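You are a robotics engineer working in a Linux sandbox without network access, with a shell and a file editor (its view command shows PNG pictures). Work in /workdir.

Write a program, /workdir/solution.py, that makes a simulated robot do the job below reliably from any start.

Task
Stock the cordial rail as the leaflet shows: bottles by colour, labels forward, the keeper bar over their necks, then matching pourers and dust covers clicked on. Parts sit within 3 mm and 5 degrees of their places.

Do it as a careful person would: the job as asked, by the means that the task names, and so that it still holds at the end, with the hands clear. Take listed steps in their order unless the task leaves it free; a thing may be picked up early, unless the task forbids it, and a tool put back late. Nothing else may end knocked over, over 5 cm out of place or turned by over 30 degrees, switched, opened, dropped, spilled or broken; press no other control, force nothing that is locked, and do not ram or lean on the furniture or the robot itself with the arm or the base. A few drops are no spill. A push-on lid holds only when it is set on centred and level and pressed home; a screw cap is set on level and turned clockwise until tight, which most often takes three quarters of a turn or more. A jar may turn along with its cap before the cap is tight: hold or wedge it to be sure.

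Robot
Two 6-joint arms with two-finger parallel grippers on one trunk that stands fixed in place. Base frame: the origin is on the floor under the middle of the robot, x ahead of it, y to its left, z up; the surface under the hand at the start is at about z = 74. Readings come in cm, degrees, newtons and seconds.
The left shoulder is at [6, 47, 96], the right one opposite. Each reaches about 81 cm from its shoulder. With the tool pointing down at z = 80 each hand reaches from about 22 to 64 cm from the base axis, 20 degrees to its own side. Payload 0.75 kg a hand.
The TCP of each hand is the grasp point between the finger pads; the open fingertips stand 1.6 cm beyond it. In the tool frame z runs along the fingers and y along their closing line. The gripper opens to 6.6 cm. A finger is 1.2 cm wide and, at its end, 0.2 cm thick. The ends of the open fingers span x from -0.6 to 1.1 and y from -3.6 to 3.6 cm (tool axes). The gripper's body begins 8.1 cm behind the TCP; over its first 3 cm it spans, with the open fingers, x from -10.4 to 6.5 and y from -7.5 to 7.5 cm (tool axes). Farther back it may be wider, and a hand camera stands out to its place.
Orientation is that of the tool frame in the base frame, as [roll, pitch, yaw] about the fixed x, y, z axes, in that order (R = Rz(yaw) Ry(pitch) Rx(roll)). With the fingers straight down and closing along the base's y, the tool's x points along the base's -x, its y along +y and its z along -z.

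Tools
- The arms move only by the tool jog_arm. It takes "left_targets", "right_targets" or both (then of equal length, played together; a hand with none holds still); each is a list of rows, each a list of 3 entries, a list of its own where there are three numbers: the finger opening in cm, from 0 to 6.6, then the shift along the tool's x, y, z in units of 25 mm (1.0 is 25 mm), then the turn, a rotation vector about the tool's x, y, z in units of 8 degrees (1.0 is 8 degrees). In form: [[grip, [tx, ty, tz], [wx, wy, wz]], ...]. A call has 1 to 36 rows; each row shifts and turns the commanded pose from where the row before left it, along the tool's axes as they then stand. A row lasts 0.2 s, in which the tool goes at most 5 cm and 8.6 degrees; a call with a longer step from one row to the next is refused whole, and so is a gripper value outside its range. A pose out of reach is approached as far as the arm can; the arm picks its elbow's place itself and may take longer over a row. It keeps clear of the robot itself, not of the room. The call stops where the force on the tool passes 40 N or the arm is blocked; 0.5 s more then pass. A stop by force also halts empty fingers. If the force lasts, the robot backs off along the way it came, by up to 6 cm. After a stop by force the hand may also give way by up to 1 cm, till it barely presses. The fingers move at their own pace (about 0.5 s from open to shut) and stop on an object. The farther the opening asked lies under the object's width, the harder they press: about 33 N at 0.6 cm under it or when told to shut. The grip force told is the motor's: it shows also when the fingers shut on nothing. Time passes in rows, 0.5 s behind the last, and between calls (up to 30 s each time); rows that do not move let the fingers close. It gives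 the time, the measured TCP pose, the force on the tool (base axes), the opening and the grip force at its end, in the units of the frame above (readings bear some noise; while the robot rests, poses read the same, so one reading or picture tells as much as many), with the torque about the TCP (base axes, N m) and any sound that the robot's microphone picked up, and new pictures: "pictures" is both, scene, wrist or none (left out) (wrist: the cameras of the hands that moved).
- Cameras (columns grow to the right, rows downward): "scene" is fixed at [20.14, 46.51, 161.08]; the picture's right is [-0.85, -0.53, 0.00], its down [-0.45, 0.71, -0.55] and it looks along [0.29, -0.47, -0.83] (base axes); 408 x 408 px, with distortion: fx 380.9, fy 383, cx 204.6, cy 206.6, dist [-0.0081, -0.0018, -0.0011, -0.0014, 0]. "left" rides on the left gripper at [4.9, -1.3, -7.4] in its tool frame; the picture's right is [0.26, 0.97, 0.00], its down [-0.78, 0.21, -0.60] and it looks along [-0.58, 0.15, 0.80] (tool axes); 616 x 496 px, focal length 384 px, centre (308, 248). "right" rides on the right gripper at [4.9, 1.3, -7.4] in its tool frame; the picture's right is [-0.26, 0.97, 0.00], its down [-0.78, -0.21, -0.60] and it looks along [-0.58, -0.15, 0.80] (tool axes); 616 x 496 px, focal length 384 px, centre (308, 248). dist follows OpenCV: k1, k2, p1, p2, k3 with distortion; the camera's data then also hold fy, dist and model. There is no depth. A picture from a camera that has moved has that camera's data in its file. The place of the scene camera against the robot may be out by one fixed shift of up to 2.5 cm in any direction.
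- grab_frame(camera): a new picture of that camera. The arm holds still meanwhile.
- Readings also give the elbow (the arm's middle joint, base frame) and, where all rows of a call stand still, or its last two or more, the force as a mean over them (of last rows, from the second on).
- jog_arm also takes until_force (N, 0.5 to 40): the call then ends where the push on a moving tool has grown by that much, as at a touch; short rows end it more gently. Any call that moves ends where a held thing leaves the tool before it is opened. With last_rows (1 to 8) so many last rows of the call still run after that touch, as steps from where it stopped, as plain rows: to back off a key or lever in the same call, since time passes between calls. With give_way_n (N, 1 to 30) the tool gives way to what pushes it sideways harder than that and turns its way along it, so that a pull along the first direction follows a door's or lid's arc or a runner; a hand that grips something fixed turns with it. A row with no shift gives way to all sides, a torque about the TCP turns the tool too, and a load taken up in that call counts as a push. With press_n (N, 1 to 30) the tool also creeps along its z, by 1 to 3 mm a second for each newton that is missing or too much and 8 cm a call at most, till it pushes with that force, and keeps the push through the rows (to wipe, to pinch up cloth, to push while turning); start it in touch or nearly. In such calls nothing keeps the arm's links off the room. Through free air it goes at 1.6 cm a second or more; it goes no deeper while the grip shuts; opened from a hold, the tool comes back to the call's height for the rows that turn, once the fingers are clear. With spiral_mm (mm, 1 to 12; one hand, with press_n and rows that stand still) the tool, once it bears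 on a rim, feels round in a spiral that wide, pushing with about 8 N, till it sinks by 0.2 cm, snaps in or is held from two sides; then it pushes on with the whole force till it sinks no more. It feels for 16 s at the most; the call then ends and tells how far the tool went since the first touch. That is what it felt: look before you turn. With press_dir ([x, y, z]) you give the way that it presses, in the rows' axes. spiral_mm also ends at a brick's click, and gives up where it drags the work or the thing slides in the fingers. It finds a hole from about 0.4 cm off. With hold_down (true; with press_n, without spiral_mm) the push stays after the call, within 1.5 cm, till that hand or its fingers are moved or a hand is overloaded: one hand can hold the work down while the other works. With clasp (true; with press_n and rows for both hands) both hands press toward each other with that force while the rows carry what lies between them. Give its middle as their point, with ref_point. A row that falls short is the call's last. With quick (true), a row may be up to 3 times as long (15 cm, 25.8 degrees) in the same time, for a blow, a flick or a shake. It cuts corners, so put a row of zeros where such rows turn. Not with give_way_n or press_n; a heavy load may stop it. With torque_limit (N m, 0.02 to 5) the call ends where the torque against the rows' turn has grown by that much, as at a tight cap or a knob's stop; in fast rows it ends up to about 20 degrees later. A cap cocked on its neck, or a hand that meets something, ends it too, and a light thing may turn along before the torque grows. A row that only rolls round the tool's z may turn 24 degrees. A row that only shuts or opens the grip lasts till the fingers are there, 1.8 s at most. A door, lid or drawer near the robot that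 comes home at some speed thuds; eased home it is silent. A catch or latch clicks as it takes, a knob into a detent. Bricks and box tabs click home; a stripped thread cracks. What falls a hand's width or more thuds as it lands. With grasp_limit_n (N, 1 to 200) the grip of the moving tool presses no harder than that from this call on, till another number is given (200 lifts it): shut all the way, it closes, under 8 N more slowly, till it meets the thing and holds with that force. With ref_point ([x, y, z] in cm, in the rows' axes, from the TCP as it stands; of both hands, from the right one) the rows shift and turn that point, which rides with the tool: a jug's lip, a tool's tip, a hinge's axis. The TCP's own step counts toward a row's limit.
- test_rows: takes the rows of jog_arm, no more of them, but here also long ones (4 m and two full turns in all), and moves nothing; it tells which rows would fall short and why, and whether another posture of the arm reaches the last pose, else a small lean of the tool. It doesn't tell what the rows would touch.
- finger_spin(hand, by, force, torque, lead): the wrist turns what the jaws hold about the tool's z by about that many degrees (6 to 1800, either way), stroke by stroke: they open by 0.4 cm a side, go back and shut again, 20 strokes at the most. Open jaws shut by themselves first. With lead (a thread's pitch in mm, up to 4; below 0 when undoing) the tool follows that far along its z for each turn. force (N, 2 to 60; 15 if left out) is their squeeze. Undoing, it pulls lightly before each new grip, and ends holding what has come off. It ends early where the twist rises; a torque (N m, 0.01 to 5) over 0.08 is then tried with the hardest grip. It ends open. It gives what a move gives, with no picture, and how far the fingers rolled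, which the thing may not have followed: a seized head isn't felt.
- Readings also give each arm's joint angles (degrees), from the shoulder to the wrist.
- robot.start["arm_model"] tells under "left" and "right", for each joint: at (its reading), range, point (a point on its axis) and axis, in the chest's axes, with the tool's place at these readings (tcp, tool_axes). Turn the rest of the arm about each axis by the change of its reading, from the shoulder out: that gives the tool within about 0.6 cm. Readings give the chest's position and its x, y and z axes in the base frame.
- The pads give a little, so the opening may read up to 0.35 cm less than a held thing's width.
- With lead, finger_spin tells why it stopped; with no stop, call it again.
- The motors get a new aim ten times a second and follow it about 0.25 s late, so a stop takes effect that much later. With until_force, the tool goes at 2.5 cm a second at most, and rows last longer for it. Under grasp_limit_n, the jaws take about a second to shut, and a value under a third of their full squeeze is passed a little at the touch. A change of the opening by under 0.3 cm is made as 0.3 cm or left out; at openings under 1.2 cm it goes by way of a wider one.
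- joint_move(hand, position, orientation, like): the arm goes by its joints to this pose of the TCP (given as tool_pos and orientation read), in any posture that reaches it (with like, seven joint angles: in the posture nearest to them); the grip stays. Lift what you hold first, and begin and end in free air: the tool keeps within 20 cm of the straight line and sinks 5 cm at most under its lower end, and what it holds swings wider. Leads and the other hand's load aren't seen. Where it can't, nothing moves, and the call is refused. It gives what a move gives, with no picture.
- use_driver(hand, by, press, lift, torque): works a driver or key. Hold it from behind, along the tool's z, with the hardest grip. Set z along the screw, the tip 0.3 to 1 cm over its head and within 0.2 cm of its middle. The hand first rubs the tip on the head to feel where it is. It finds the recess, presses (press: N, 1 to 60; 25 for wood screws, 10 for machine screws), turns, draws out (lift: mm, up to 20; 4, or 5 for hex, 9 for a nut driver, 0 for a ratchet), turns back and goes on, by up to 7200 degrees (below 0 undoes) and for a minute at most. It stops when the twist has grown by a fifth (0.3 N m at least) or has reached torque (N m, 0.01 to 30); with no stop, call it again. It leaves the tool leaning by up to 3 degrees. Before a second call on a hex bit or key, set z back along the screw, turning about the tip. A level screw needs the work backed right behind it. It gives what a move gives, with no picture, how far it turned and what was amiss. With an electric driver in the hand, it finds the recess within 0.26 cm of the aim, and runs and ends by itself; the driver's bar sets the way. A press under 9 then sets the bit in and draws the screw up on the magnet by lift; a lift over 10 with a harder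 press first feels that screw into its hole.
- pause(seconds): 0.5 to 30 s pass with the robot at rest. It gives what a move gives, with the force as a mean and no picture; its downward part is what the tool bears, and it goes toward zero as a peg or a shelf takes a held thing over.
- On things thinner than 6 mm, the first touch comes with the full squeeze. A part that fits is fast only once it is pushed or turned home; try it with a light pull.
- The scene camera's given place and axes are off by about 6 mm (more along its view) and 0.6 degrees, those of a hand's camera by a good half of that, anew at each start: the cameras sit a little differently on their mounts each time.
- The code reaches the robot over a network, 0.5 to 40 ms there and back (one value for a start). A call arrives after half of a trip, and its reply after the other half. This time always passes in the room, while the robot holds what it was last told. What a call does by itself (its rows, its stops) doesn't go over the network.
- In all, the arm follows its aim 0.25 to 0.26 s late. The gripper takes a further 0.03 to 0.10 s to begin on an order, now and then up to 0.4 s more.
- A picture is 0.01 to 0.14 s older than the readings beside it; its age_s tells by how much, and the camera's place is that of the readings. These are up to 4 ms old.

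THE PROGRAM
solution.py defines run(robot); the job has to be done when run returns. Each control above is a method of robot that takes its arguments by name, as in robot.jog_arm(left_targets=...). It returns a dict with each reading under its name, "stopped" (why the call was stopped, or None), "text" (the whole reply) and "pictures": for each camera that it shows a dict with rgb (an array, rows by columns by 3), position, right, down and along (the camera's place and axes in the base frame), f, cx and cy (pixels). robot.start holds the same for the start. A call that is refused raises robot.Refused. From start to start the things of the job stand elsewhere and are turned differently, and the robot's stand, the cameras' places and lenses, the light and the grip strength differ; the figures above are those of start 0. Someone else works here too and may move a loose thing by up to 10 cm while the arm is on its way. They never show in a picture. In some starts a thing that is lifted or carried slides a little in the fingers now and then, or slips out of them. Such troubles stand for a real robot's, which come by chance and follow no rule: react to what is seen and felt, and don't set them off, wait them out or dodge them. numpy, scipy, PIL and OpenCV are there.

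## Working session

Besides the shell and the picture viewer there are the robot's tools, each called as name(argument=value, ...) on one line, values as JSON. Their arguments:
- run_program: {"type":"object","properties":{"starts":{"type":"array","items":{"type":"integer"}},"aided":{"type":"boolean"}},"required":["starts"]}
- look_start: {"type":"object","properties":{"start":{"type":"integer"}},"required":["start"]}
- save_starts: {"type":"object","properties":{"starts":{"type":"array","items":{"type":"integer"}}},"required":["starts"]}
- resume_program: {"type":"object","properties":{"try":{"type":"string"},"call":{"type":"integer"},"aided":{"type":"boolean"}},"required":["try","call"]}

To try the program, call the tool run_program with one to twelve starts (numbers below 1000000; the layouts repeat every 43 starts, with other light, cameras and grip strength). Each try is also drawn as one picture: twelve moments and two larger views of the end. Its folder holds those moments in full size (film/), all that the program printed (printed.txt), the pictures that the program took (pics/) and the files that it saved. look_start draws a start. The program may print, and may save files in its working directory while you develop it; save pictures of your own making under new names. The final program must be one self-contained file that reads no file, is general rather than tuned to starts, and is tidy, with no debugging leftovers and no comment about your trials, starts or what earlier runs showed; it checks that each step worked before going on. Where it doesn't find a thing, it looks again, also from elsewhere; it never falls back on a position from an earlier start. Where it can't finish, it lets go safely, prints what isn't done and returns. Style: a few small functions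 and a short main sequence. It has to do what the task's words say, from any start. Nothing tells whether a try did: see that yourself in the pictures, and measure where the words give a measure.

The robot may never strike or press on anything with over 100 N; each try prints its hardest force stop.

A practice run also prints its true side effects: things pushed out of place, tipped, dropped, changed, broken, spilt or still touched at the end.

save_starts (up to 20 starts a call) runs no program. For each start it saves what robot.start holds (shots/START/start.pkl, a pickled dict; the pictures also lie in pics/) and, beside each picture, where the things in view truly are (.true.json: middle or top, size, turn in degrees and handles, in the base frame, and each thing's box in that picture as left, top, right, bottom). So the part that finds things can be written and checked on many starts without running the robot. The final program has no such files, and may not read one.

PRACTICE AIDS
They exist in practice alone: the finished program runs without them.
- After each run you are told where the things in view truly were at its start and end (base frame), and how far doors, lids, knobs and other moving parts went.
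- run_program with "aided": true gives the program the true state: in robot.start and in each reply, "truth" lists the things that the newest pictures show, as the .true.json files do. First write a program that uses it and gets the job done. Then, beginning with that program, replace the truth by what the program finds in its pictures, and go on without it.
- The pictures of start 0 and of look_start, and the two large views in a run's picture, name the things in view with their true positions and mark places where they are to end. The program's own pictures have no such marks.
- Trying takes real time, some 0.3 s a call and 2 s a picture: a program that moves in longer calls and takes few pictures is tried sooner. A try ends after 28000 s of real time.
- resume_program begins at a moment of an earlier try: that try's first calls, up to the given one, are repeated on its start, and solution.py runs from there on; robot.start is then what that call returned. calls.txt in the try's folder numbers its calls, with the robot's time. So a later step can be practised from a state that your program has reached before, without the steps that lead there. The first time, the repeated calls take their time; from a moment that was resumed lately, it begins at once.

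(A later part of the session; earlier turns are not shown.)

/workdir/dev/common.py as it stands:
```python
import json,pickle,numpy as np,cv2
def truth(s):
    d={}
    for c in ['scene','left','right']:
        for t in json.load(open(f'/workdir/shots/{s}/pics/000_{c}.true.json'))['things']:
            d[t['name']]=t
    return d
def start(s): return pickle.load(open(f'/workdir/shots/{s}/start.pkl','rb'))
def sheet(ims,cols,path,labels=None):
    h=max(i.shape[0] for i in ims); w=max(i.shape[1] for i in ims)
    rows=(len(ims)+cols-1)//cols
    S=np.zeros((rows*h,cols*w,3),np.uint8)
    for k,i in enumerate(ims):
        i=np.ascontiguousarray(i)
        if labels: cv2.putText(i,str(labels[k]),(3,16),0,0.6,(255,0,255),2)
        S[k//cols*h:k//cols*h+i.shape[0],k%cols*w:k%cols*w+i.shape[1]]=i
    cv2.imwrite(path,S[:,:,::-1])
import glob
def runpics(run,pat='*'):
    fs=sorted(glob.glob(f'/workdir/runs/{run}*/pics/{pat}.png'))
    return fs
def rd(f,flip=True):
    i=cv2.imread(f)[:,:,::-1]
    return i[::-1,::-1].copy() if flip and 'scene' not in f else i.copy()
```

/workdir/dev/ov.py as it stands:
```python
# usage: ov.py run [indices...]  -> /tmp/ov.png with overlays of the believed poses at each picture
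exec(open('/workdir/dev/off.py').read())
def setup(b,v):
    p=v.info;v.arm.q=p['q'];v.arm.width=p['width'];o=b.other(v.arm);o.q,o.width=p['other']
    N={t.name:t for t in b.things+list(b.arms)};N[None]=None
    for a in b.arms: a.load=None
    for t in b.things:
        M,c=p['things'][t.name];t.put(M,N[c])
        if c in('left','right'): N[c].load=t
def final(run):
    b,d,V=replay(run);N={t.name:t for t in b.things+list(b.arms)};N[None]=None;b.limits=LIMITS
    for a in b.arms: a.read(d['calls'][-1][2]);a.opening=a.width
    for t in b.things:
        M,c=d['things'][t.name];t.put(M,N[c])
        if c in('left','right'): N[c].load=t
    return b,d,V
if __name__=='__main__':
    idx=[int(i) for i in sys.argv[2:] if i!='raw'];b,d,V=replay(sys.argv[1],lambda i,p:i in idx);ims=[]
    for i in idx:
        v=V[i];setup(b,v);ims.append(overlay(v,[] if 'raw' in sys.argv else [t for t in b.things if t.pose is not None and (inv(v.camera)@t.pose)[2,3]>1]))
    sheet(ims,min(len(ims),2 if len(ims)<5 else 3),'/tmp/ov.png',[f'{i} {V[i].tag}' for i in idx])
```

```bash
cd /workdir; cat sol/f_plan.py sol/g_act.py | cut -c1-200 | head -c 29500
```

```text
# ----------------------------------------------------------------- planning

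BACK, LIFT = 5., 3.5    # the tool's stand-off from a grasp; how far a part is lifted from where it lay
MEETING = np.array([[32, -12, 99], [50, 12, 110]])
Route = namedtuple('Route', 'cost arm grasp take meeting detour', defaults=[None, None, False])


def strain(arm, q):
    """A cost that grows toward the joints' limits and is infinite beyond them."""
    margin = np.minimum(q - LOW, HIGH - q)
    return np.where(arm.reaches(q), np.exp(-np.nan_to_num(margin).clip(0) / [5, 3, 9, 5, 8, 5]).sum(-1) * 3, np.inf)


def lever(arm, q):
    """The turn of the forearm's soft joint for each newton that pushes the tool up."""
    _, wrist, tool = links(arm.side, np.nan_to_num(q))
    return abs((np.cross(tool[:, :3, 3] - wrist[:, :3, 3], UP) * wrist[:, :3, 2]).sum(1)) / 100 * GIVE[3]


def tightness(room):
    return np.where(room > -.1, 2.5 * np.exp(-np.maximum(room, -.1) / .25), np.inf)


def cheapest(grasps, n):
    return grasps[np.argsort(grasps.cost)[:min(n, np.isfinite(grasps.cost).sum())]]


class Planner:
    """Finds how to bring a thing to its seat: in one hand, from one hand to the other, or by a detour over the table."""

    def __init__(self, bench, thing):
        self.bench, self.thing = bench, thing
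        self.solids = LIMITS + bench.solids(thing)
        self.grasps = thing.grasps(20000)
        for back in (0, .7, 1.5, 2.5):
            g = self.grasps
            self.grasps = g[hand_room(g.pose @ shift(z=-back), g.width + .1, thing.shape, 0) > -.03]
        self.fits = {arm: self.places(arm, self.grasps) for arm in bench.arms}

    def visit(self, arm, grasps, frame, rise, field):
        """Adds the cost of coming to the thing along the fingers, and of moving it straight up by rise."""
        def stops(g):
            tools = (frame if field == 'opening' else shift(z=-.2 * self.thing.CLICKS) @ frame @ g.seat) @ g.pose
            return arm.joints_for(np.array([tools, tools @ shift(z=-BACK / 3), tools @ shift(z=-BACK),
                                            shift(z=rise / 3) @ tools, shift(z=rise) @ tools, shift(z=rise + 9) @ tools]))
        g, q = grasps.copy(), stops(grasps)
        g.cost += strain(arm, q[:5]).max(0) + .4 * np.minimum(strain(arm, q[5]), 3)
        g.cost[~(abs(q[:5] - q[0]).max((0, 2)) < 35)] = np.inf
        if field == 'release':
            g.cost += g.fitting + lever(arm, q[0]) * (6 if self.thing.CLICKS else 2)
        g = cheapest(g, len(g))
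        g = g[(len(g) * np.linspace(0, 1, min(len(g), 1500), endpoint=False) ** (1 + (len(g) > 1500))).astype(int)]
        q, price, shut = stops(g), np.full(len(g), np.inf), 1.
        for i in (0, 2, 3, 4):
            shut = arm.room(q[i], self.solids, g.width, least=shut)
        for gap, narrow in ((.8, 0), (.5, .3), (.25, 1.2)):
            wide, room = np.maximum(g.width + 2 * gap, 1.3), np.where(price > narrow + tightness(shut), shut, -np.inf)
            for i in (0, 1, 2):
                room = hand_room(arm.pose_at(q[i]), wide, self.solids, room)
            here = narrow + tightness(room)
            g[field], price = np.where(here < price, wide, g[field]), np.minimum(here, price)
        g.cost += price
        return cheapest(g, len(g))

    def picks(self, arm, grasps, pose):
        """The grasps with which an arm can lift the thing; those like one that was tried before cost more."""
        grasps = grasps.copy()
        for tool in self.thing.tried:
            grasps.cost += 5 * np.exp(-2 * norm(pose @ grasps.pose - tool, axis=(1, 2)) ** 2)
        return self.visit(arm, grasps, pose, LIFT, 'opening')

    def places(self, arm, grasps):
        grasps = grasps.copy()
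        grasps.seat = self.thing.seat @ self.thing.twins(len(grasps))
        return self.visit(arm, grasps, self.thing.base.pose, self.thing.DEPTH + self.thing.HOVER, 'release')

    def fitting(self, arm, n):
        """n grasps with which an arm can seat the thing, mostly cheap ones, from all of its like sides."""
        fits = self.fits[arm]
        g = fits[(len(fits) * rng.random(n * (len(fits) > 0)) ** 2).astype(int)]
        twins = self.thing.twins(len(g))
        g.pose, g.seat = twins @ g.pose, g.seat @ inv(twins)
        return g

    def carries(self, arm, g, start, end):
        """Whether the arm has a free way between two poses of the thing."""
        return arm.free_way(*arm.joints_for(np.array([start, end]) @ g.pose), self.solids, self.thing.level, 1.3,
                            opening=g.width, load=apply(inv(g.pose), self.thing.points)) is not None

    def above(self, g):
        return shift(z=self.thing.DEPTH + self.thing.HOVER) @ self.thing.base.pose @ g.seat

    def direct(self, arm, grasps, start):
        """The best route in one hand with one of the grasps, or None."""
        for g in grasps[np.unique((len(grasps) * np.linspace(0, .9, 14) ** 3).astype(int))] if len(grasps) else []:
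            if self.carries(arm, g, start, self.above(g)):
                return Route(g.cost, arm, g)

    def pairs(self, gives, taker):
        """Pairs of grasps that hold the thing at once with room between the hands, the best first."""
        pairs = []
        for give in gives[(len(gives) * np.linspace(0, .9, 24) ** 2).astype(int)] if len(gives) else []:
            g, room = self.fitting(taker, 500), 1.
            give.release, g.opening = max(give.width + 1.2, 1.3), g.width + 1.2
            hand = [solid.at(give.pose @ shift(z=-back)) for width, back in ((give.width, 0), (give.release, 0), (give.release, 3))
                    for solid in hand_solids(width)]
            for width, back in ((g.width, 0), (g.opening, 0), (g.opening, 1.5), (g.opening, 4)):
                room = hand_room(g.pose @ shift(z=-back), width, hand, room)
            g.cost += give.cost + 2 * tightness(room - .15)
            pairs += [(give, take) for take in cheapest(g, 2)]
        return sorted(pairs, key=lambda pair: pair[1].cost)

    def meeting(self, giver, give, taker, take, start):
        """A pose of the thing at which both arms can hold it, or None."""
        n = 3000
        poses = shift(*rng.uniform(*MEETING, (n, 3)).T) @ turn(2, rng.uniform(0, 360, n))
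        if not self.thing.level:
            poses = poses @ turn(1, np.degrees(np.arccos(rng.uniform(-1, 1, n)))) @ turn(2, rng.uniform(0, 360, n))
        holds = [(arm, g, arm.joints_for(poses @ g.pose), arm.joints_for(poses @ g.pose @ shift(z=-BACK - 2)))
                 for arm, g in ((giver, give), (taker, take))]
        cost = sum(strain(arm, q) + strain(arm, back) + np.where(abs(q - back).max(1) < 35, 0, np.inf) for arm, _, q, back in holds)
        cost += np.nan_to_num(abs(holds[0][2] - giver.joints_for(start @ give.pose)).max(1) +
                              abs(holds[1][2] - taker.joints_for(self.above(take) @ take.pose)).max(1)) / 300
        for i in np.argsort(cost)[:min(8, np.isfinite(cost).sum())]:
            wrists = [links(arm.side, q[i])[1][:3, 3] for arm, _, q, _ in holds]
            if (wrists[0][1] - wrists[1][1]) * giver.side < -14 \
                    and all(arm.room(np.array([q[i], back[i]]), self.solids, 3.).min() > 2 for arm, _, q, back in holds) \
                    and self.carries(giver, give, start, poses[i]) and self.carries(taker, take, poses[i], self.above(take)):
                return poses[i]

    def passed(self, giver, gives, start):
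        """The best route by way of the other hand, or None."""
        taker = self.bench.other(giver)
        for give, take in self.pairs(gives, taker)[:20]:
            meeting = self.meeting(giver, give, taker, take, start)
            if meeting is not None:
                return Route(take.cost + 2, giver, give, take, meeting)

    def rests(self, arm, n=6000):
        """Tool poses at which the held thing rests steadily on a free place, first those from where one hand can seat it."""
        thing, (x, y) = self.thing, rng.uniform([34, -36], [58, 21], (n, 2)).T
        tilt = rng.choice(thing.STEADY, n)
        poses = shift(x, y) @ turn(2, rng.uniform(0, 360, n)) @ turn(1, tilt) @ thing.twins(n)
        poses = shift(z=TABLE - apply(poses, thing.points)[..., 2].min(1)) @ poses
        tools = poses @ inv(thing.local)
        q = arm.joints_for(np.array([tools, shift(z=2) @ tools, tools @ shift(z=-BACK)]))
        cost = strain(arm, q).max(0) + tightness(arm.room(q[0], LIMITS, arm.hold.width + 1.2))
        cost += 4 * tightness((arm.room(q[0], self.bench.solids(thing), least=6.) - 2) / 6) + (tilt > 0) * (1 + (44 - x).clip(0) / 2)
        free, onward = np.argsort(cost)[:np.isfinite(cost).sum()], []
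        for taker in self.bench.arms if len(free) else []:
            g = self.fitting(taker, 30000)
            i = rng.choice(free, len(g))
            g.pose, g.seat, g.cost = poses[i] @ g.pose, tools[i], g.cost + cost[i]
            onward += list(self.picks(taker, g, np.eye(4))[:10])
        return [g.seat for g in sorted(onward, key=lambda g: g.cost)] + list(tools[free[:20]])

    def route(self):
        """The cheapest route from where the thing rests or is held."""
        thing, arms = self.thing, self.bench.arms
        if thing.carrier in arms:
            arm, start = thing.carrier, thing.pose
            held = grasp_table(inv(thing.local)[None], np.array([arm.hold.width]), np.zeros(1), np.array([arm.hold.fitting]))
            routes, gives = [self.direct(arm, self.places(arm, held.repeat(500)), start)], {arm: lambda: held}
        else:
            start = shift(z=LIFT) @ thing.pose
            routes = [self.direct(arm, self.picks(arm, self.fitting(arm, 9000), thing.pose), start) for arm in arms]
            gives = {arm: lambda arm=arm: self.picks(arm, self.grasps, thing.pose) for arm in arms}
        for arm in gives:
            if not any(route and route.cost < 4 for route in routes):
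                grasps = gives[arm]()
                routes += [Route(g.cost + 10.5 * (1 + thing.detours), arm, g, detour=True) for g in grasps[:1]]
                routes += [] if thing.TALL else [self.passed(arm, grasps, start)]
        if not any(routes):
            raise Failed(f'no hand can take the {thing.name}')
        return min(filter(None, routes), key=lambda route: route.cost)

# ----------------------------------------------------------------- handling

def grips(arm):
    """Whether the fingers stand as far apart as what they should hold."""
    return max(arm.hold.width - .5, .2) < arm.width < arm.hold.width + .35


def refit_load(bench, arm, views, spread, frame=None):
    """Corrects the pose of a held thing, which may have slid in the fingers; tells whether the views show it."""
    thing, pads = arm.load, arm.pose @ shift(.3, 0, .9)
    slid = [shift(z=-drop) @ pads @ turn(1, k * 100 / thing.size) @ inv(pads) @ thing.pose
            for drop in (0, .7, 1.4, 2)[:2 + 2 * thing.TALL] for k in (0, -1, 1, -2, 2)]
    return bench.refit(thing, views, spread, 16, frame, slid[1:] + thing.lookalikes(thing.pose)[1:] * (len(views) > 1))


def check_hold(bench, arm):
    if not grips(arm):
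        raise Failed(f'the {arm.load.name} is no longer held')
    if arm.load is bench.bar:
        refit_load(bench, arm, [bench.look(arm)], [1.5, 5, 1.5, .3, .15, .3], arm.pose)


def examine(bench, arm):
    """Finds anew how a small thing lies in the fingers, under the other hand's camera."""
    with suppress(Failed):
        watcher = bench.looker(arm.pose[:3, 3])
        refit_load(bench, arm, [bench.look(watcher, q) for q in bench.stations(watcher, arm.load)], [5, 5, 1, .4, .4, .4])


def rise(arm, height):
    start = arm.goal = arm.pose
    for z in [z for z in (.3, .7, 1.2, 2, LIFT) if z < height] + [height]:
        arm.slide(shift(z=z) @ start, .7 if z <= LIFT else 1.5, steer=.7)


def withdraw(arm, opening):
    """Lets go, and backs off along the fingers."""
    arm.load = None
    arm.relax()
    arm.grip(opening)
    for back in (.7, 1.5, BACK - 2.2):
        arm.slide(arm.goal @ shift(z=-back), steer=.7)


def grasp(bench, arm, thing, g):
    """Comes to a thing under the hand's camera, and shuts the fingers on it."""
    arm.grip(g.opening)
    bench.go(arm, arm.joints_for(thing.pose @ g.pose @ shift(z=-BACK)))
    spread = [.3, .3, .1 if thing.TALL else 1.5, .5, .5, .2] if thing.level and not thing.carrier else [3, 3, 4, .4, .4, .2]
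    for back, tries in ((3, 2), (2.4, 5)):
        if not bench.refit(thing, [bench.look(arm)], spread, 16, shift(*thing.pose[:3, 3])):
            raise Failed(f'the {thing.name} is not where it was')
        tool = thing.pose @ g.pose
        arm.line_up(tool @ shift(z=-back), tool[:3, 2], tolerance=.08, tries=tries)
    arm.slide(tool)
    arm.hold = g
    if norm((tool - arm.pose)[:3, 3]) < .5:
        arm.grip(0)
    if not grips(arm):
        withdraw(arm, g.opening)
        raise Failed(f'the fingers missed the {thing.name}')
    thing.put(arm.pose @ shift(*(inv(arm.pose) @ tool)[:3, 3] * [1, 0, 1]) @ inv(g.pose), arm)
    arm.load = thing


def pick(bench, arm, thing, g):
    thing.tried.append(thing.pose @ g.pose)
    bench.park(bench.other(arm))
    grasp(bench, arm, thing, g)
    rise(arm, max(LIFT, arm.headroom(arm.pose, 14.5 * thing.TALL)))
    check_hold(bench, arm)


def hand_over(bench, route):
    giver, taker, thing = route.arm, bench.other(route.arm), route.arm.load
    bench.park(taker)
    bench.go(giver, giver.joints_for(route.meeting @ inv(thing.local)))
    check_hold(bench, giver)
    grasp(bench, taker, thing, route.take)
    withdraw(giver, route.grasp.release)
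    bench.park(giver)
    check_hold(bench, taker)


def put_down(bench, arm):
    """Sets the held thing on a free place of the table."""
    thing = arm.load
    bench.park(bench.other(arm))
    for tool in Planner(bench, thing).rests(arm):
        path = arm.free_way(arm.q, arm.joints_for(shift(z=2) @ tool), bench.obstacles(arm), thing.level, 1.2)
        if path is not None:
            arm.follow(path)
            arm.line_up(shift(z=1) @ tool, -UP, tries=2)
            arm.sink(1.3)
            thing.put(thing.pose)
            return withdraw(arm, max(arm.hold.width + 1.2, 1.3))
    raise Failed(f'there is no place to set the {thing.name} down')


def fetch(bench, thing):
    """Gets a thing into a hand in such a way that this hand can seat it; gives that arm."""
    if thing.carrier:
        check_hold(bench, thing.carrier)
        if thing.CLICKS:
            examine(bench, thing.carrier)
    else:
        bench.locate(thing)
    route = Planner(bench, thing).route()
    if not thing.carrier:
        pick(bench, route.arm, thing, route.grasp)
    if route.detour:
        thing.detours += 1
        put_down(bench, route.arm)
        raise Failed(f'the {thing.name} had to be set down for another grasp')
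    if route.take is not None:
        hand_over(bench, route)
    thing.carrier.hold = route.grasp if route.take is None else route.take
    thing.seat = thing.carrier.hold.seat
    return thing.carrier


def above(arm, height):
    """The tool's pose with its load at a height over where it goes in."""
    thing = arm.load
    return shift(z=thing.DEPTH + height) @ thing.base.pose @ thing.seat @ inv(thing.local)


def carry(bench, arm):
    """Brings the held thing over its seat; a tall one comes down from above the rail's posts."""
    thing = arm.load
    bench.park(bench.other(arm))
    extra = arm.headroom(above(arm, thing.HOVER), 9.5 * thing.TALL)
    bench.go(arm, arm.joints_for(above(arm, thing.HOVER + extra)))
    if not any(other.rides_on(bench.rail) for other in bench.things) and not bench.check_rail():
        raise Failed('the rail has been moved')
    arm.line_up(above(arm, thing.HOVER + extra - .5), -UP, thing.local[:3, 3], tries=1)
    if extra and not arm.sink(extra, 1., steer=.5):
        raise Failed(f'something is in the way of the {thing.name}')


def aim(bench, arm):
    """Lines the held thing up just over its seat, under the other hand's camera."""
    thing, watcher = arm.load, bench.looker(arm.pose[:3, 3])
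    stations = bench.stations(watcher, thing)
    for _ in range(3):
        views, stations = bench.watch(watcher, stations), stations[::-1]
        before = thing.pose
        if not refit_load(bench, arm, views, [3, 3, .1 if thing.TALL else 1, .4, .4, .4]):
            raise Failed(f'the {thing.name} is not seen in the hand')
        step, change = (above(arm, .4) - arm.goal)[:2, 3], untwist(inv(before) @ thing.pose)
        if norm(step) > 2 or norm(thing.miss[:3]) > 14:
            raise Failed(f'the {thing.name} has slid in the fingers')
        arm.line_up(above(arm, .4), -UP, thing.local[:3, 3])
        if norm(change[:3]) < 3.5 and norm(change[3:5]) < .4:
            break


def insert(arm):
    """Lowers the held thing into its seat, feeling round where it bears on a rim."""
    thing, arm.clicked = arm.load, False
    arm.sink(thing.DEPTH + (.2 if thing.CLICKS else 1.2))
    lead = np.clip(arm.lead, .35, .7)
    for radius in (.15, .2, .3, .4):
        if thing.miss[5] > thing.HOME and not arm.clicked:
            radius = radius if thing.miss[5] > .6 else .15
            arm.wiggle(thing.local[:3, 3], radius, thing.SWING * radius)
            while arm.lead < lead - .12 and thing.miss[5] > -.5:
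                arm.slide(shift(z=arm.lead - lead) @ arm.goal)
    if not arm.clicked and (thing.miss[5] > max(thing.HOME + .3, .8) or thing.CLICKS and norm(thing.miss[3:5]) > .6):
        raise Failed(f'the {thing.name} did not go in')


def fasten(arm):
    """Presses the held thing home and lets go of it."""
    thing = arm.load
    with suppress(Failed):
        arm.press(thing.local[:3, 3])
    if not arm.clicked:
        arm.relax()
        raise Failed(f'the {thing.name} did not click')
    thing.put(thing.base.pose @ thing.seat, thing.base)
    withdraw(arm, arm.hold.release)


def release(arm):
    arm.load.put(arm.load.pose, arm.load.base)
    withdraw(arm, arm.hold.release)


def check_seat(bench, thing):
    """Looks whether a thing that was let go sits right; if not, it counts as loose again."""
    arm = bench.looker(thing.pose[:3, 3])
    views = bench.watch(arm, bench.stations(arm, thing))
    seen = bench.refit(thing, views, thing.PLAY, 11)
    if seen and isinstance(thing, Bottle):
        bench.read_label(thing, views)
    if not seen or (abs(thing.miss) > thing.TOLERANCE).any():
        thing.put(thing.pose)
        raise Failed(f'the {thing.name} does not sit right')
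    thing.put(thing.base.pose @ thing.seat, thing.base)


def recover(bench):
    """After a failed step, forgets where a lost thing was and brings the hands clear."""
    for arm in sorted(bench.arms, key=lambda arm: bool(arm.load)):
        if arm.load and not grips(arm):
            arm.load.put(None)
            arm.load = None
        if arm.room(arm.q[None], bench.obstacles(arm))[0] < 1.2:
            if arm.load:
                rise(arm, arm.headroom(arm.pose, arm.load.DEPTH + arm.load.HOVER))
            else:
                withdraw(arm, arm.opening or arm.hold.width + 1.2)


# ------------------------------------------------------------------ the job

def attempt(bench, step, *args, tries=1):
    """Runs a step till it works; tells whether it did."""
    for _ in range(tries):
        try:
            step(bench, *args)
            return True
        except (Failed, bench.robot.Refused) as trouble:
            print(f'{step.__name__}: {trouble}')
            if step is not recover:
                attempt(bench, recover, tries=2)
    return False


def seat(bench, thing):
    if thing.carrier is not thing.base:
        arm = fetch(bench, thing)
        carry(bench, arm)
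        aim(bench, arm)
        insert(arm)
        fasten(arm) if thing.CLICKS else release(arm)
    if not thing.CLICKS:
        check_seat(bench, thing)


def free_hands(bench):
    for arm in bench.arms:
        if arm.load:
            put_down(bench, arm)
    for arm in bench.arms:
        bench.park(arm)


def stock(bench, things):
    """Seats the things, coming back to those that give trouble; gives those that do not sit."""
    waiting = list(things)
    for thing in things * 3:
        if thing in waiting and attempt(bench, seat, thing, tries=3):
            waiting.remove(thing)
        elif thing in waiting and not attempt(bench, free_hands, tries=3):
            break
    return waiting


def run(robot):
    bench = Bench(robot)
    undone = bench.things[2:]
    if attempt(bench, Bench.explore, tries=6):
        bottles = sorted(bench.bottles, key=lambda bottle: -norm(apply(bench.rail.pose, bottle.seat[None, :3, 3]) - shoulder(-1)))
        for group in (bottles, [bench.bar], bench.pourers, bench.covers):
            waiting = stock(bench, group)
            undone = [thing for thing in undone if thing not in group or thing in waiting]
            if waiting:
                break
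    attempt(bench, free_hands, tries=3)
    print('Not in place: ' + ', '.join(thing.name for thing in undone) if undone else 'The rail is stocked.')
```

```bash
cd /workdir; cat dev/mk.sh dev/st.py dev/sub.py dev/lg.sh dev/t_full.py; cat dev/trace.py; ls runs | tail -15; ls runs/040_start35; ls runs/040_start35/pics | wc -l
```

```text
#!/bin/bash
cd /workdir; cat sol/[a-y]_*.py dev/log.py "$@" dev/wrap.py > solution.py; python3 -m py_compile solution.py
exec(open('/workdir/dev/ov.py').read().split("if __name__")[0])
import time
def state(run,call):
    """bench as it was at the snapshot at or before this call, arms read at that call"""
    p=glob.glob(f'/workdir/runs/{run}')[0];d=pickle.load(open(p+'/log.pkl','rb'));b=Bench(Rob)
    n=max(k for k in(int(os.path.basename(f)[5:-4]) for f in glob.glob(p+'/snap_*.pkl')) if k<=call)
    s=pickle.load(open(f'{p}/snap_{n}.pkl','rb'));N={t.name:t for t in b.things+list(b.arms)};N[None]=None
    rep=next(c[2] for c in d['calls'][call-1::-1] if 'left_tool_pos' in c[2])
    for k,(l,c) in s['things'].items(): N[k].local,N[k].carrier=l,N[c]
    for a,(e,o,pl,aim,l),m in zip(b.arms,s['arms'],s['more']): a.set_errors(e);a.read(rep);a.opening,a.load=o,N[l];a.rest(pl);a.hold=m[0]
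    for k,m in s['seats'].items(): N[k].seat=m
    b.N=N;b.truth=s['truth'];return b
def sub(path, old, new, count=1):
    path='/workdir/sol/'+path
    s=open(path).read()
    assert old in s, (path, old[:70])
    open(path,'w').write(s.replace(old,new,count))
def between(path, a, b, new):
    path='/workdir/sol/'+path
    s=open(path).read()
    i=s.index(a);j=s.index(b,i) if b else len(s)
    open(path,'w').write(s[:i]+new+s[j:])
#!/bin/bash
# lg.sh run from to [v]: log lines between two call numbers
awk -v a=$2 -v b=$3 -F'[][]' '/^\[/{n=$2} n>=a&&n<=b' /workdir/runs/$1/out.txt | grep -v 'SNAP\|^seat:\|DONE recover\|DONE release' | if [ "$4" = v ]; then cat; elif [ "$4" = q ]; then grep -v '^\[[0-9]*\]   '; else grep -v '^\[[0-9]*\]      ' | awk '!(/ fit /&&/move \[ ?-?0\.(0[0-9]?)? +-?0\.(0[0-9]?)? +-?0\.(0[0-9]?)? *\]/)'; fi | sed 's/  */ /g; s/\[ /[/g; s/ \]/]/g' | cut -c1-${W:-190}
def main(robot):
    _run(robot)
    for t in STATE['b'].things: note('END',show(t))
_best=_Bench.best_fit
def best_fit(s,thing,views,guesses,spread,reach,frame=None,loose=False):
    p=thing.pose;f=_best(s,thing,views,guesses,spread,reach,frame,loose)
    if TAG[0]!='explore' and (not loose or f and (p is None or norm((f.pose-p)[:3,3])>.5)):
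        if f is None:
            g=Fit(views,thing.edges,guesses[0],spread,reach,s.solids(thing),frame);note('  fit',thing.name,'NONE',g.count,round(g.share,2),'pic',len(PICS)-1)
        else: note('  fit',thing.name,f.count,round(f.share,2),*(('turn',untwist(f.pose@inv(p))[:3],'move',(f.pose-p)[:3,3]) if p is not None else ('NEW',f.pose[:3,3])),'pic',len(PICS)-1)
    return f
_Bench.best_fit=best_fit
def seatinfo(s):
    t=s.load
    return '' if not t or t.base.pose is None or norm(t.miss[3:])>6 else f'seat {untwist(t.pose@inv(t.base.pose@t.seat))[:3]} {(t.pose-t.base.pose@t.seat)[:3,3]}'
def traced(name):
    f=getattr(Arm,name)
    def g(s,*a,**k):
        n=len(CALLS);p=s.pose;r=f(s,*a,**k)
        note('    ',s.name,name,len(CALLS)-n,'moved',(s.pose-p)[:3,3],'F',s.force.round(),'w',s.width,'miss',untwist(s.pose@inv(s.goal))[:3],(s.pose-s.goal)[:3,3],seatinfo(s));return r
    setattr(Arm,name,g)
for n in('line_up','slide','sink','press','grip','wiggle'): traced(n)
_fit_rail=_Bench.fit_rail
def fit_rail(s,views,pose,spread,reach):
    f=_fit_rail(s,views,pose,spread,reach);note('  anchor',*((f.count,round(f.share,2),untwist(inv(pose)@f.pose)) if f else ('NONE',)),'cam',views[0].camera[:3,3]);return f
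_Bench.fit_rail=fit_rail
def desc(pose,G):
    M=pose@G;return f'tilt {np.degrees(np.arccos(-M[2,2])):.0f} cam {"over" if M[2,0]>0 else "under"} at {G[:3,3]}'
_route=Planner.route
def route(s):
    c=time.process_time();r=_route(s);t=s.thing
    note('ROUTE',t.name,round(r.cost,1),r.arm.name,'w',round(r.grasp.width,2),round(r.grasp.opening,2),round(r.grasp.release,2),desc(t.pose,r.grasp.pose),'->',desc(t.base.pose@r.take.seat,r.take.pose)+' PASSED' if r.take is not None else desc(t.base.pose@r.grasp.seat,r.grasp.pose) if not r.detour else 'DETOUR','cpu',round(time.process_time()-c,1));return r
Planner.route=route
import functools
def staged(f,snapped=False):
    @functools.wraps(f)
    def g(*a,**k):
        b=STATE['b'];old=TAG[0];TAG[0]=f.__name__
        t=next((x for x in a if isinstance(x,Thing)),None) or next((x.load for x in b.arms if x.load),None)
        try: r=f(*a,**k)
        except Failed as e:
            note('FAIL',f.__name__,e);raise
        finally: TAG[0]=old
        note('DONE',f.__name__,show(t) if t else '',*(['miss',t.miss] if f.__name__=='check_seat' else []),'t',round(time.time()-STATE['t0']))
        if f.__name__=='explore':
            for t in b.things: note('  ',show(t))
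        if snapped: snap(f.__name__)
        return r
    return g
for n in('pick','hand_over','put_down','carry','aim','insert','fasten','release','check_seat','recover'): globals()[n]=staged(globals()[n],n in('pick','hand_over','aim','check_seat','recover','fasten'))
_Bench.explore=Bench.explore=staged(_Bench.explore,True)
_Bench.locate=staged(_Bench.locate)
_run=run
_cal=_Bench.calibrate
def calibrate(s,survey,arm,mark,n):
    k=len(survey.sightings)
    try: return _cal(s,survey,arm,mark,n)
    finally:
        if survey.sightings: note('CAL',arm.name,mark.name,survey.solve()[k:].round(),show(mark))
_Bench.calibrate=calibrate
_label=_Bench.read_label
def read_label(s,t,views):
    n=len(PICS);_label(s,t,views);x=tr(t);r=tr(s.rail)
    note('LABEL',t.name,'extra',len(PICS)-n,'err',x and r and round(wrap(untwist(t.pose)[2]-x[1]-wrap(2*(untwist(s.rail.pose)[2]-r[1]))/2),1))
_Bench.read_label=read_label
038_start22
038_start23
039_start0
040_start25
040_start26
040_start27
040_start28
040_start29
040_start30
040_start31
040_start32
040_start33
040_start34
040_start35
040_start36
calls.txt
film
film.png
log.pkl
out.txt
pics
printed.txt
snap_1009.pkl
snap_131.pkl
snap_159.pkl
snap_189.pkl
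snap_219.pkl
snap_249.pkl
snap_272.pkl
snap_297.pkl
snap_321.pkl
snap_348.pkl
snap_379.pkl
snap_410.pkl
snap_446.pkl
snap_469.pkl
snap_494.pkl
snap_519.pkl
snap_520.pkl
snap_66.pkl
snap_811.pkl
snap_840.pkl
snap_870.pkl
snap_898.pkl
snap_92.pkl
snap_928.pkl
snap_957.pkl
snap_983.pkl
solution.py
602
```

```bash
cd /workdir; W=170 bash dev/lg.sh 040_start35 480 560 | head -70; cat dev/mv.py
```

```text
[481] DONE insert green bottle [43.8 4.82 81.78] yaw 28.9 tilt 0.2 truth ([43.8, 4.4, 81.8], 29.0, 0) t 1058
[492] anchor 121 0.69 [0.15 -0.07 -0.06 -0.05 -0.06 -0.05] cam [28.28 -3.71 88.82]
[492] anchor 100 0.46 [-0.18 0.09 0.6 -0. -0.25 -0.08] cam [29.95 18.02 88.3]
[492] fit green bottle 97 0.66 turn [-0.17 -0.4 -0.] move [0. -0.06 0.1] pic 83
[494] LABEL green bottle extra 1 err -0.1
[494] DONE check_seat green bottle [43.8 4.89 81.9] yaw 29.3 tilt 0.0 truth ([43.8, 4.4, 81.8], 29.0, 0) miss [0. 0. 0. 0. -0. 0.] t 1078
[499] DONE locate keeper bar [52.59 -14.64 76.21] yaw -4.3 tilt 0.4 truth ([52.4, -15.0, 76.2], -4.0, 0) t 1090
[499] ROUTE keeper bar 5.0 right w 3.8 5.4 5.4 tilt 44 cam over at [-2.31 -0. 0.48] -> tilt 44 cam over at [-2.31 -0. 0.48] cpu 1.3
[519] DONE pick keeper bar [52.52 -14.5 79.85] yaw -4.0 tilt 2.1 truth ([52.4, -14.9, 79.8], -4.0, 0) t 1115
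[520] !! stopped in row 6 (right hand): the held thing left the tool; the commanded pose is now the measured one []
[520] FAIL carry the right arm stopped: stopped in row 6 (right hand): the held thing left the tool; the commanded pose is now the measured one
[542] fit yellow pourer 158 0.79 turn [-2.48 -5.18 1.14] move [0.3 0.44 0.12] pic 98
# usage: mv.py name run:idx ...  -> crops round the named thing with overlay (thing chosen by load or name substring)
exec(open('/workdir/dev/ov.py').read().split("if __name__")[0])
ims=[];lab=[];half=float(os.environ.get('H',8));size=int(os.environ.get('S',380))
for a in sys.argv[1:]:
    run,idx,name=a.split(':');idx=[int(i) for i in idx.split(',')];b,d,V=replay(run if '_' in run else f'*{run}',lambda i,p:i in idx)
    for i in idx:
        v=V[i];setup(b,v);t=next(x for x in b.things if all(w in x.name for w in name.split('-')))
        if os.environ.get('FIX'):
            f=b.fit_rail([v],b.rail.pose,[.5,.5,1,.4,.4,.3],16)
            if f: v.fix=b.rail.pose@inv(f.pose)
        M=inv(v.camera)@t.pose;E=t.edges(inv(M)[:3,3]);s=v.sees(apply(t.pose,E[:,:3]),b.solids(t));u=project(M,E[:,:3])
        ims.append(crop(v,apply(t.pose,t.points).mean(0),half,size,[] if os.environ.get('RAW') else [(u[s],(255,0,255)),(u[~s],(0,255,255))]));lab.append(f'{run[-7:]} {i}')
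sheet(ims,min(len(ims),1540//size),'/tmp/ov.png',lab)
```

```bash
cd /workdir; cat dev/ov.py; cat dev/log.py dev/wrap.py | head -120; awk -F'[][]' '/^\[/{n=$2} n>=519&&n<=640' runs/040_start35/out.txt | cut -c1-170 | head -30
```

```text
# usage: ov.py run [indices...]  -> /tmp/ov.png with overlays of the believed poses at each picture
exec(open('/workdir/dev/off.py').read())
def setup(b,v):
    p=v.info;v.arm.q=p['q'];v.arm.width=p['width'];o=b.other(v.arm);o.q,o.width=p['other']
    N={t.name:t for t in b.things+list(b.arms)};N[None]=None
    for a in b.arms: a.load=None
    for t in b.things:
        M,c=p['things'][t.name];t.put(M,N[c])
        if c in('left','right'): N[c].load=t
def final(run):
    b,d,V=replay(run);N={t.name:t for t in b.things+list(b.arms)};N[None]=None;b.limits=LIMITS
    for a in b.arms: a.read(d['calls'][-1][2]);a.opening=a.width
    for t in b.things:
        M,c=d['things'][t.name];t.put(M,N[c])
        if c in('left','right'): N[c].load=t
    return b,d,V
if __name__=='__main__':
    idx=[int(i) for i in sys.argv[2:] if i!='raw'];b,d,V=replay(sys.argv[1],lambda i,p:i in idx);ims=[]
    for i in idx:
        v=V[i];setup(b,v);ims.append(overlay(v,[] if 'raw' in sys.argv else [t for t in b.things if t.pose is not None and (inv(v.camera)@t.pose)[2,3]>1]))
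    sheet(ims,min(len(ims),2 if len(ims)<5 else 3),'/tmp/ov.png',[f'{i} {V[i].tag}' for i in idx])


# ---- development logging
import pickle,time,sys
np.set_printoptions(precision=2,suppress=True,linewidth=220)
TRUTH={};PICS=[];CALLS=[];STATE={};TAG=['']
def note(*a): print(f'[{len(CALLS)+STATE.get("n",0)}]',*a)
class Spy:
    def __init__(s,r): s.r=r;s.start=r.start;s.Refused=r.Refused;s.keep(r.start)
    def keep(s,rep):
        for t in rep.get('truth') or []:
            o=TRUTH.get(t['name'])
            if o and norm(np.array(o['centre'])-t['centre'])>1.5 and not any(a.load for a in STATE['b'].arms): note('MOVED',t['name'],o['centre'],t['centre'],o['yaw'],t['yaw'],t['tilt'],[a.pose[:3,3] for a in STATE['b'].arms])
            TRUTH[t['name']]=t
    def __getattr__(s,n):
        def f(**k):
            rep=getattr(s.r,n)(**k);s.keep(rep)
            CALLS.append((n,k,{a:b for a,b in rep.items() if a not in('pictures','truth')}))
            if n=='grab_frame':
                b=STATE['b'];arm=getattr(b,k['camera'])
                PICS.append(dict(h=arm.name,q=arm.q,width=arm.width,call=len(CALLS),tag=TAG[0],truth=dict(TRUTH),other=(b.other(arm).q,b.other(arm).width),things={t.name:(t.pose,t.carrier and t.carrier.name) for t in b.things}))
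            else:
                snd=[f'{a}: {v}' for a,v in rep.items() if ('sound' in a or 'heard' in a) and v]
                if rep.get('stopped') or snd: note('!!',rep.get('stopped'),snd)
            return rep
        return f
_Bench=Bench
def Bench(robot):
    b=STATE['b']=_Bench(robot);return b
def dump():
    b=STATE['b'];pickle.dump(dict(pics=PICS,calls=CALLS,errors=[a.errors for a in b.arms],things={t.name:(t.pose,t.carrier and t.carrier.name) for t in b.things}),open('log.pkl','wb'))
def snap(name):
    b=STATE['b'];note('SNAP',name)
    pickle.dump(dict(arms=[(a.errors,a.opening,a.play,a.aim,a.load and a.load.name) for a in b.arms],more=[(a.hold,a.goal,a.trim,a.band) for a in b.arms],things={t.name:(t.local,t.carrier and t.carrier.name) for t in b.things},seats={t.name:t.seat for t in b.things},truth=dict(TRUTH),n=len(CALLS)+STATE.get('n',0)),open(f'snap_{len(CALLS)+STATE.get("n",0)}.pkl','wb'))
def restore(b,path):
    d=pickle.load(open(path,'rb'));N={t.name:t for t in b.things+list(b.arms)};N[None]=None
    for a,(e,o,p,aim,l) in zip(b.arms,d['arms']): a.set_errors(e);a.opening,a.load=o,N[l]
    for n,(l,c) in d['things'].items(): N[n].local,N[n].carrier=l,N[c]
    for n,m in d.get('seats',{}).items(): N[n].seat=m
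    for a,x in zip(b.arms,d['arms']): a.rest(x[2])
    for a,x,y in zip(b.arms,d['arms'],d.get('more',[])): a.hold,a.goal,a.trim,a.band=y;a.aim=x[3]
    TRUTH.update(d['truth']);STATE['n']=d['n']
FR=dict(green='apple',red='cherry',yellow='lemon',blue='blueberry')
def tname(t): return {'rail':'cordial rail','board':'pourer board'}.get(t.name) or (FR[t.colour]+' cordial bottle' if isinstance(t,Bottle) else t.name)
def tr(t):
    x=TRUTH.get(tname(t));return x and (x['centre'],x['yaw'],x['tilt'])
def show(t):
    if t.pose is None: return f'{t.name} None truth {tr(t)}'
    c=apply(t.pose,(t.points.min(0)+t.points.max(0))[None]/2)[0]
    return f'{t.name} {c} yaw {np.degrees(np.arctan2(t.pose[1,0],t.pose[0,0])):.1f} tilt {np.degrees(np.arccos(min(1,t.pose[2,2]))):.1f} truth {tr(t)}'

def run(robot):
    import traceback
    out=sys.stdout;sys.stdout=open('out.txt','w',buffering=1);STATE['t0']=t0=time.time();c0=time.process_time()
    try: main(Spy(robot))
    except Exception as e:
        traceback.print_exc(file=sys.stdout);print('ERR',repr(e)[:200],file=out)
    note('real',round(time.time()-t0),'cpu',round(time.process_time()-c0),'pics',len(PICS));dump()
    sys.stdout.close();sys.stdout=out
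    L=open('out.txt').read().splitlines();print('\n'.join(l[:150] for l in L if ' FAIL' in l or 'MOVED' in l)[:900]);print('\n'.join(L[-2:]))
[519]   fit keeper bar 46 0.81 turn [-1.24  0.09 -0.17] move [ 0.06 -0.03  0.07] pic 89
[519] DONE pick keeper bar [ 52.52 -14.5   79.85] yaw -4.0 tilt 2.1 truth ([52.4, -14.9, 79.8], -4.0, 0) t 1115
[519] SNAP pick
[520] !! stopped in row 6 (right hand): the held thing left the tool; the commanded pose is now the measured one []
[520] FAIL carry the right arm stopped: stopped in row 6 (right hand): the held thing left the tool; the commanded pose is now the measured one
seat: the right arm stopped: stopped in row 6 (right hand): the held thing left the tool; the commanded pose is now the measured one
[520] DONE recover keeper bar None truth ([52.8, -8.8, 74.2], 1.0, 0) t 1120
[520] SNAP recover
[534]   fit board 103 0.98 turn [ 0. -0.  0.] move [ 0.01 -0.02 -0.03] pic 95
[534]   fit green pourer 151 0.88 turn [-0.09  0.    0.  ] move [ 0.   -0.01 -0.  ] pic 95
[534]   fit yellow pourer 141 0.82 turn [ 0.08  0.17 -0.2 ] move [ 0.01 -0.03 -0.03] pic 95
[534]   fit blue pourer 88 0.99 turn [ 0.46 -0.05  0.  ] move [ 0.   -0.02 -0.04] pic 95
[534]   fit red dust cover 121 0.81 turn [ 0.15 -0.11  0.76] move [-0.03 -0.06 -0.02] pic 95
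[536]      right grip 1 moved [-0.33 -0.12 -0.07] F [-1. -0. -1.] w 6.55 miss [ 0.1   0.59 -0.5 ] [-0.33 -0.12 -0.07] 
[542]   fit board 135 0.97 turn [-0.05 -0.01 -0.01] move [-0.   -0.    0.01] pic 98
[542]   fit green pourer 205 0.88 turn [ 0.03 -0.07  0.  ] move [0. 0. 0.] pic 98
[542]   fit red pourer 189 0.95 turn [ 0.02  0.   -0.01] move [ 0.  0. -0.] pic 98
[542]   fit yellow pourer 158 0.79 turn [-2.48 -5.18  1.14] move [0.3  0.44 0.12] pic 98
[542]   fit yellow pourer 159 0.77 turn [-0.12 -0.2   0.27] move [-0.01  0.02  0.04] pic 98
[542]   fit blue pourer 230 0.91 turn [ 0.1  -0.19  0.  ] move [0.01 0.02 0.02] pic 98
[542]   fit green dust cover 183 0.95 turn [ 0.03 -0.01  0.02] move [ 0. -0. -0.] pic 98
[542]   fit yellow dust cover 139 0.99 turn [0.31 0.08 0.  ] move [-0.    0.01  0.02] pic 98
[542]   fit blue dust cover 126 1.0 turn [ 0.62 -0.1   0.  ] move [ 0.01  0.03 -0.03] pic 98
[549]   fit board 168 0.99 turn [-0.09  0.01  0.06] move [ 0.   -0.01  0.03] pic 101
[549]   fit green pourer 189 0.94 turn [ 0.02 -0.04  0.  ] move [0. 0. 0.] pic 101
[549]   fit yellow pourer 228 0.86 turn [0.25 0.63 0.52] move [0.01 0.01 0.  ] pic 101
[549]   fit blue pourer 155 0.93 turn [ 0.1   0.18 -0.  ] move [-0.01  0.    0.  ] pic 101
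[549]   fit green dust cover 118 0.98 turn [ 0.08 -0.03 -0.09] move [-0.01 -0.   -0.  ] pic 101
[549]   fit blue dust cover 156 1.0 turn [-0.04  0.06  0.  ] move [-0.01 -0.    0.03] pic 101
[557]   fit red pourer 151 0.86 turn [-0.02  0.03 -0.03] move [ 0. -0. -0.] pic 104
```

```bash
cd /workdir; cat dev/off.py | head -60; grep -h MOVED runs/03[5-9]_*/out.txt runs/040_*/out.txt | cut -c1-110 | awk '{print $3,$4,$5}' | sort | uniq -c; grep -h 'left the tool' runs/03[5-9]_*/out.txt runs/040_*/out.txt | grep FAIL | cut -c1-60; grep -h -B1 -A0 'SNAP recover' runs/03[5-9]_*/out.txt runs/040_*/out.txt | grep ' None truth' | cut -c1-120
```

```text
import glob,pickle,sys,os
sys.path.insert(0,'/workdir/dev')
for f in sorted(glob.glob('/workdir/sol/[a-y]_*.py')): exec(compile(open(f).read(),f,'exec'))
from common import sheet,truth,start
np.set_printoptions(precision=2,suppress=True,linewidth=200)
class Rob: start=start(0)
def load(run):
    d=pickle.load(open(glob.glob(f'/workdir/runs/{run}/log.pkl')[0],'rb'));A={h:Arm(Rob,h) for h in('left','right')};V=[]
    for a,e in zip(A.values(),d['errors']): a.set_errors(e)
    for p in d['pics']:
        a=A[p['h']];a.q=p['q'];a.width=p['width'];rgb=p['rgb'] if p['rgb'].ndim==3 else cv2.imdecode(p['rgb'],1);v=View(a,rgb);v.rgb=rgb;v.tag=p['tag'];v.truth=p.get('truth');v.info=p;V.append(v)
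    return d,V
def gauge(d,V):
    t=V[-1].truth['cordial rail'];M=shift(*t['centre'][:2],74)@turn(2,t['yaw']);R=d['rail']
    if R[:3,0]@M[:3,0]<0: M=M@turn(2,180)
    return shift(*(R[:3,3]-M[:3,3]))
def crop(v,P,half,size,draw=None):
    u=project(inv(v.camera),np.array([P]))[0];h=half*384/norm(v.camera[:3,3]-P);s=size/2/h
    A=np.array([[-s,0,size/2+s*u[0]],[0,-s,size/2+s*u[1]]]);im=cv2.warpAffine(v.rgb,A,(size,size),flags=cv2.INTER_CUBIC)
    for pts,col in draw or []:
        for p in pts@A[:,:2].T+A[:,2]: cv2.circle(im,(int(p[0]*16),int(p[1]*16)),16,col,-1,cv2.LINE_AA,4)
    return im
def replay(run,want=lambda i,p:True):
    p=glob.glob(f'/workdir/runs/{run}')[0];d=pickle.load(open(p+'/log.pkl','rb'));b=Bench(Rob);V=[]
    for a,e in zip(b.arms,d['errors']): a.set_errors(e)
    files=sorted((f for f in glob.glob(p+'/pics/*.png') if not os.path.basename(f).startswith('000')),key=lambda f:int(os.path.basename(f).split('_')[0]))
    files=files[len(files)-len(d['pics']):]
    for i,(f,p) in enumerate(zip(files,d['pics'])):
        if not want(i,p): V.append(None);continue
        a=getattr(b,p['h']);a.q=p['q'];a.width=p['width'];o=b.other(a);o.q,o.width=p['other'];rgb=cv2.imread(f)[:,:,::-1].copy()
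        v=View(a,rgb,o.solids());v.rgb=rgb;v.tag=p['tag'];v.truth=p['truth'];v.info=p;V.append(v)
    return b,d,V
def overlay(v,things,img=None):
    im=(v.rgb if img is None else img).copy()
    for t in things:
        M=inv(v.camera)@t.pose;E=t.edges(inv(M)[:3,3]);E=E[v.sees(apply(t.pose,E[:,:3]))]
        for p in project(M,E[:,:3]): cv2.circle(im,(int(p[0]*16),int(p[1]*16)),12,(255,0,255),-1,cv2.LINE_AA,4)
    return im[::-1,::-1].copy()
      1 apple cordial bottle
      3 blue dust cover
      2 green dust cover
      3 red dust cover
      1 yellow dust cover
[195] FAIL pick the left arm stopped: stopped in row 6 (left
[673] FAIL pick the left arm stopped: stopped in row 2 (left
[396] FAIL pick the left arm stopped: stopped in row 2 (left
[562] FAIL pick the left arm stopped: stopped in row 1 (left
[688] FAIL pick the right arm stopped: stopped in row 3 (rig
[364] FAIL pick the left arm stopped: stopped in row 2 (left
[629] FAIL carry the left arm stopped: stopped in row 1 (lef
[520] FAIL carry the right arm stopped: stopped in row 6 (ri
[780] FAIL hand_over the right arm stopped: stopped in row 6
[195] DONE recover red bottle None truth ([50.2, 34.8, 81.8], -75.0, 0) t 445
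[678] DONE recover red bottle None truth ([28.0, 8.4, 81.0], -174.0, 0) t 1368
[401] DONE recover yellow bottle None truth ([44.1, 16.4, 81.8], -178.0, 0) t 841
[567] DONE recover red bottle None truth ([52.1, 9.0, 81.8], 97.0, 0) t 1234
[688] DONE recover keeper bar None truth ([46.5, -14.3, 76.2], -3.0, 0) t 1482
[369] DONE recover red bottle None truth ([49.2, 36.1, 81.8], -91.0, 0) t 818
[629] DONE recover keeper bar None truth ([40.4, -5.3, 76.2], 0.0, 0) t 1205
[520] DONE recover keeper bar None truth ([52.8, -8.8, 74.2], 1.0, 0) t 1120
[780] DONE recover yellow pourer None truth ([58.4, -19.2, 77.3], 102.0, 53) t 1566
```

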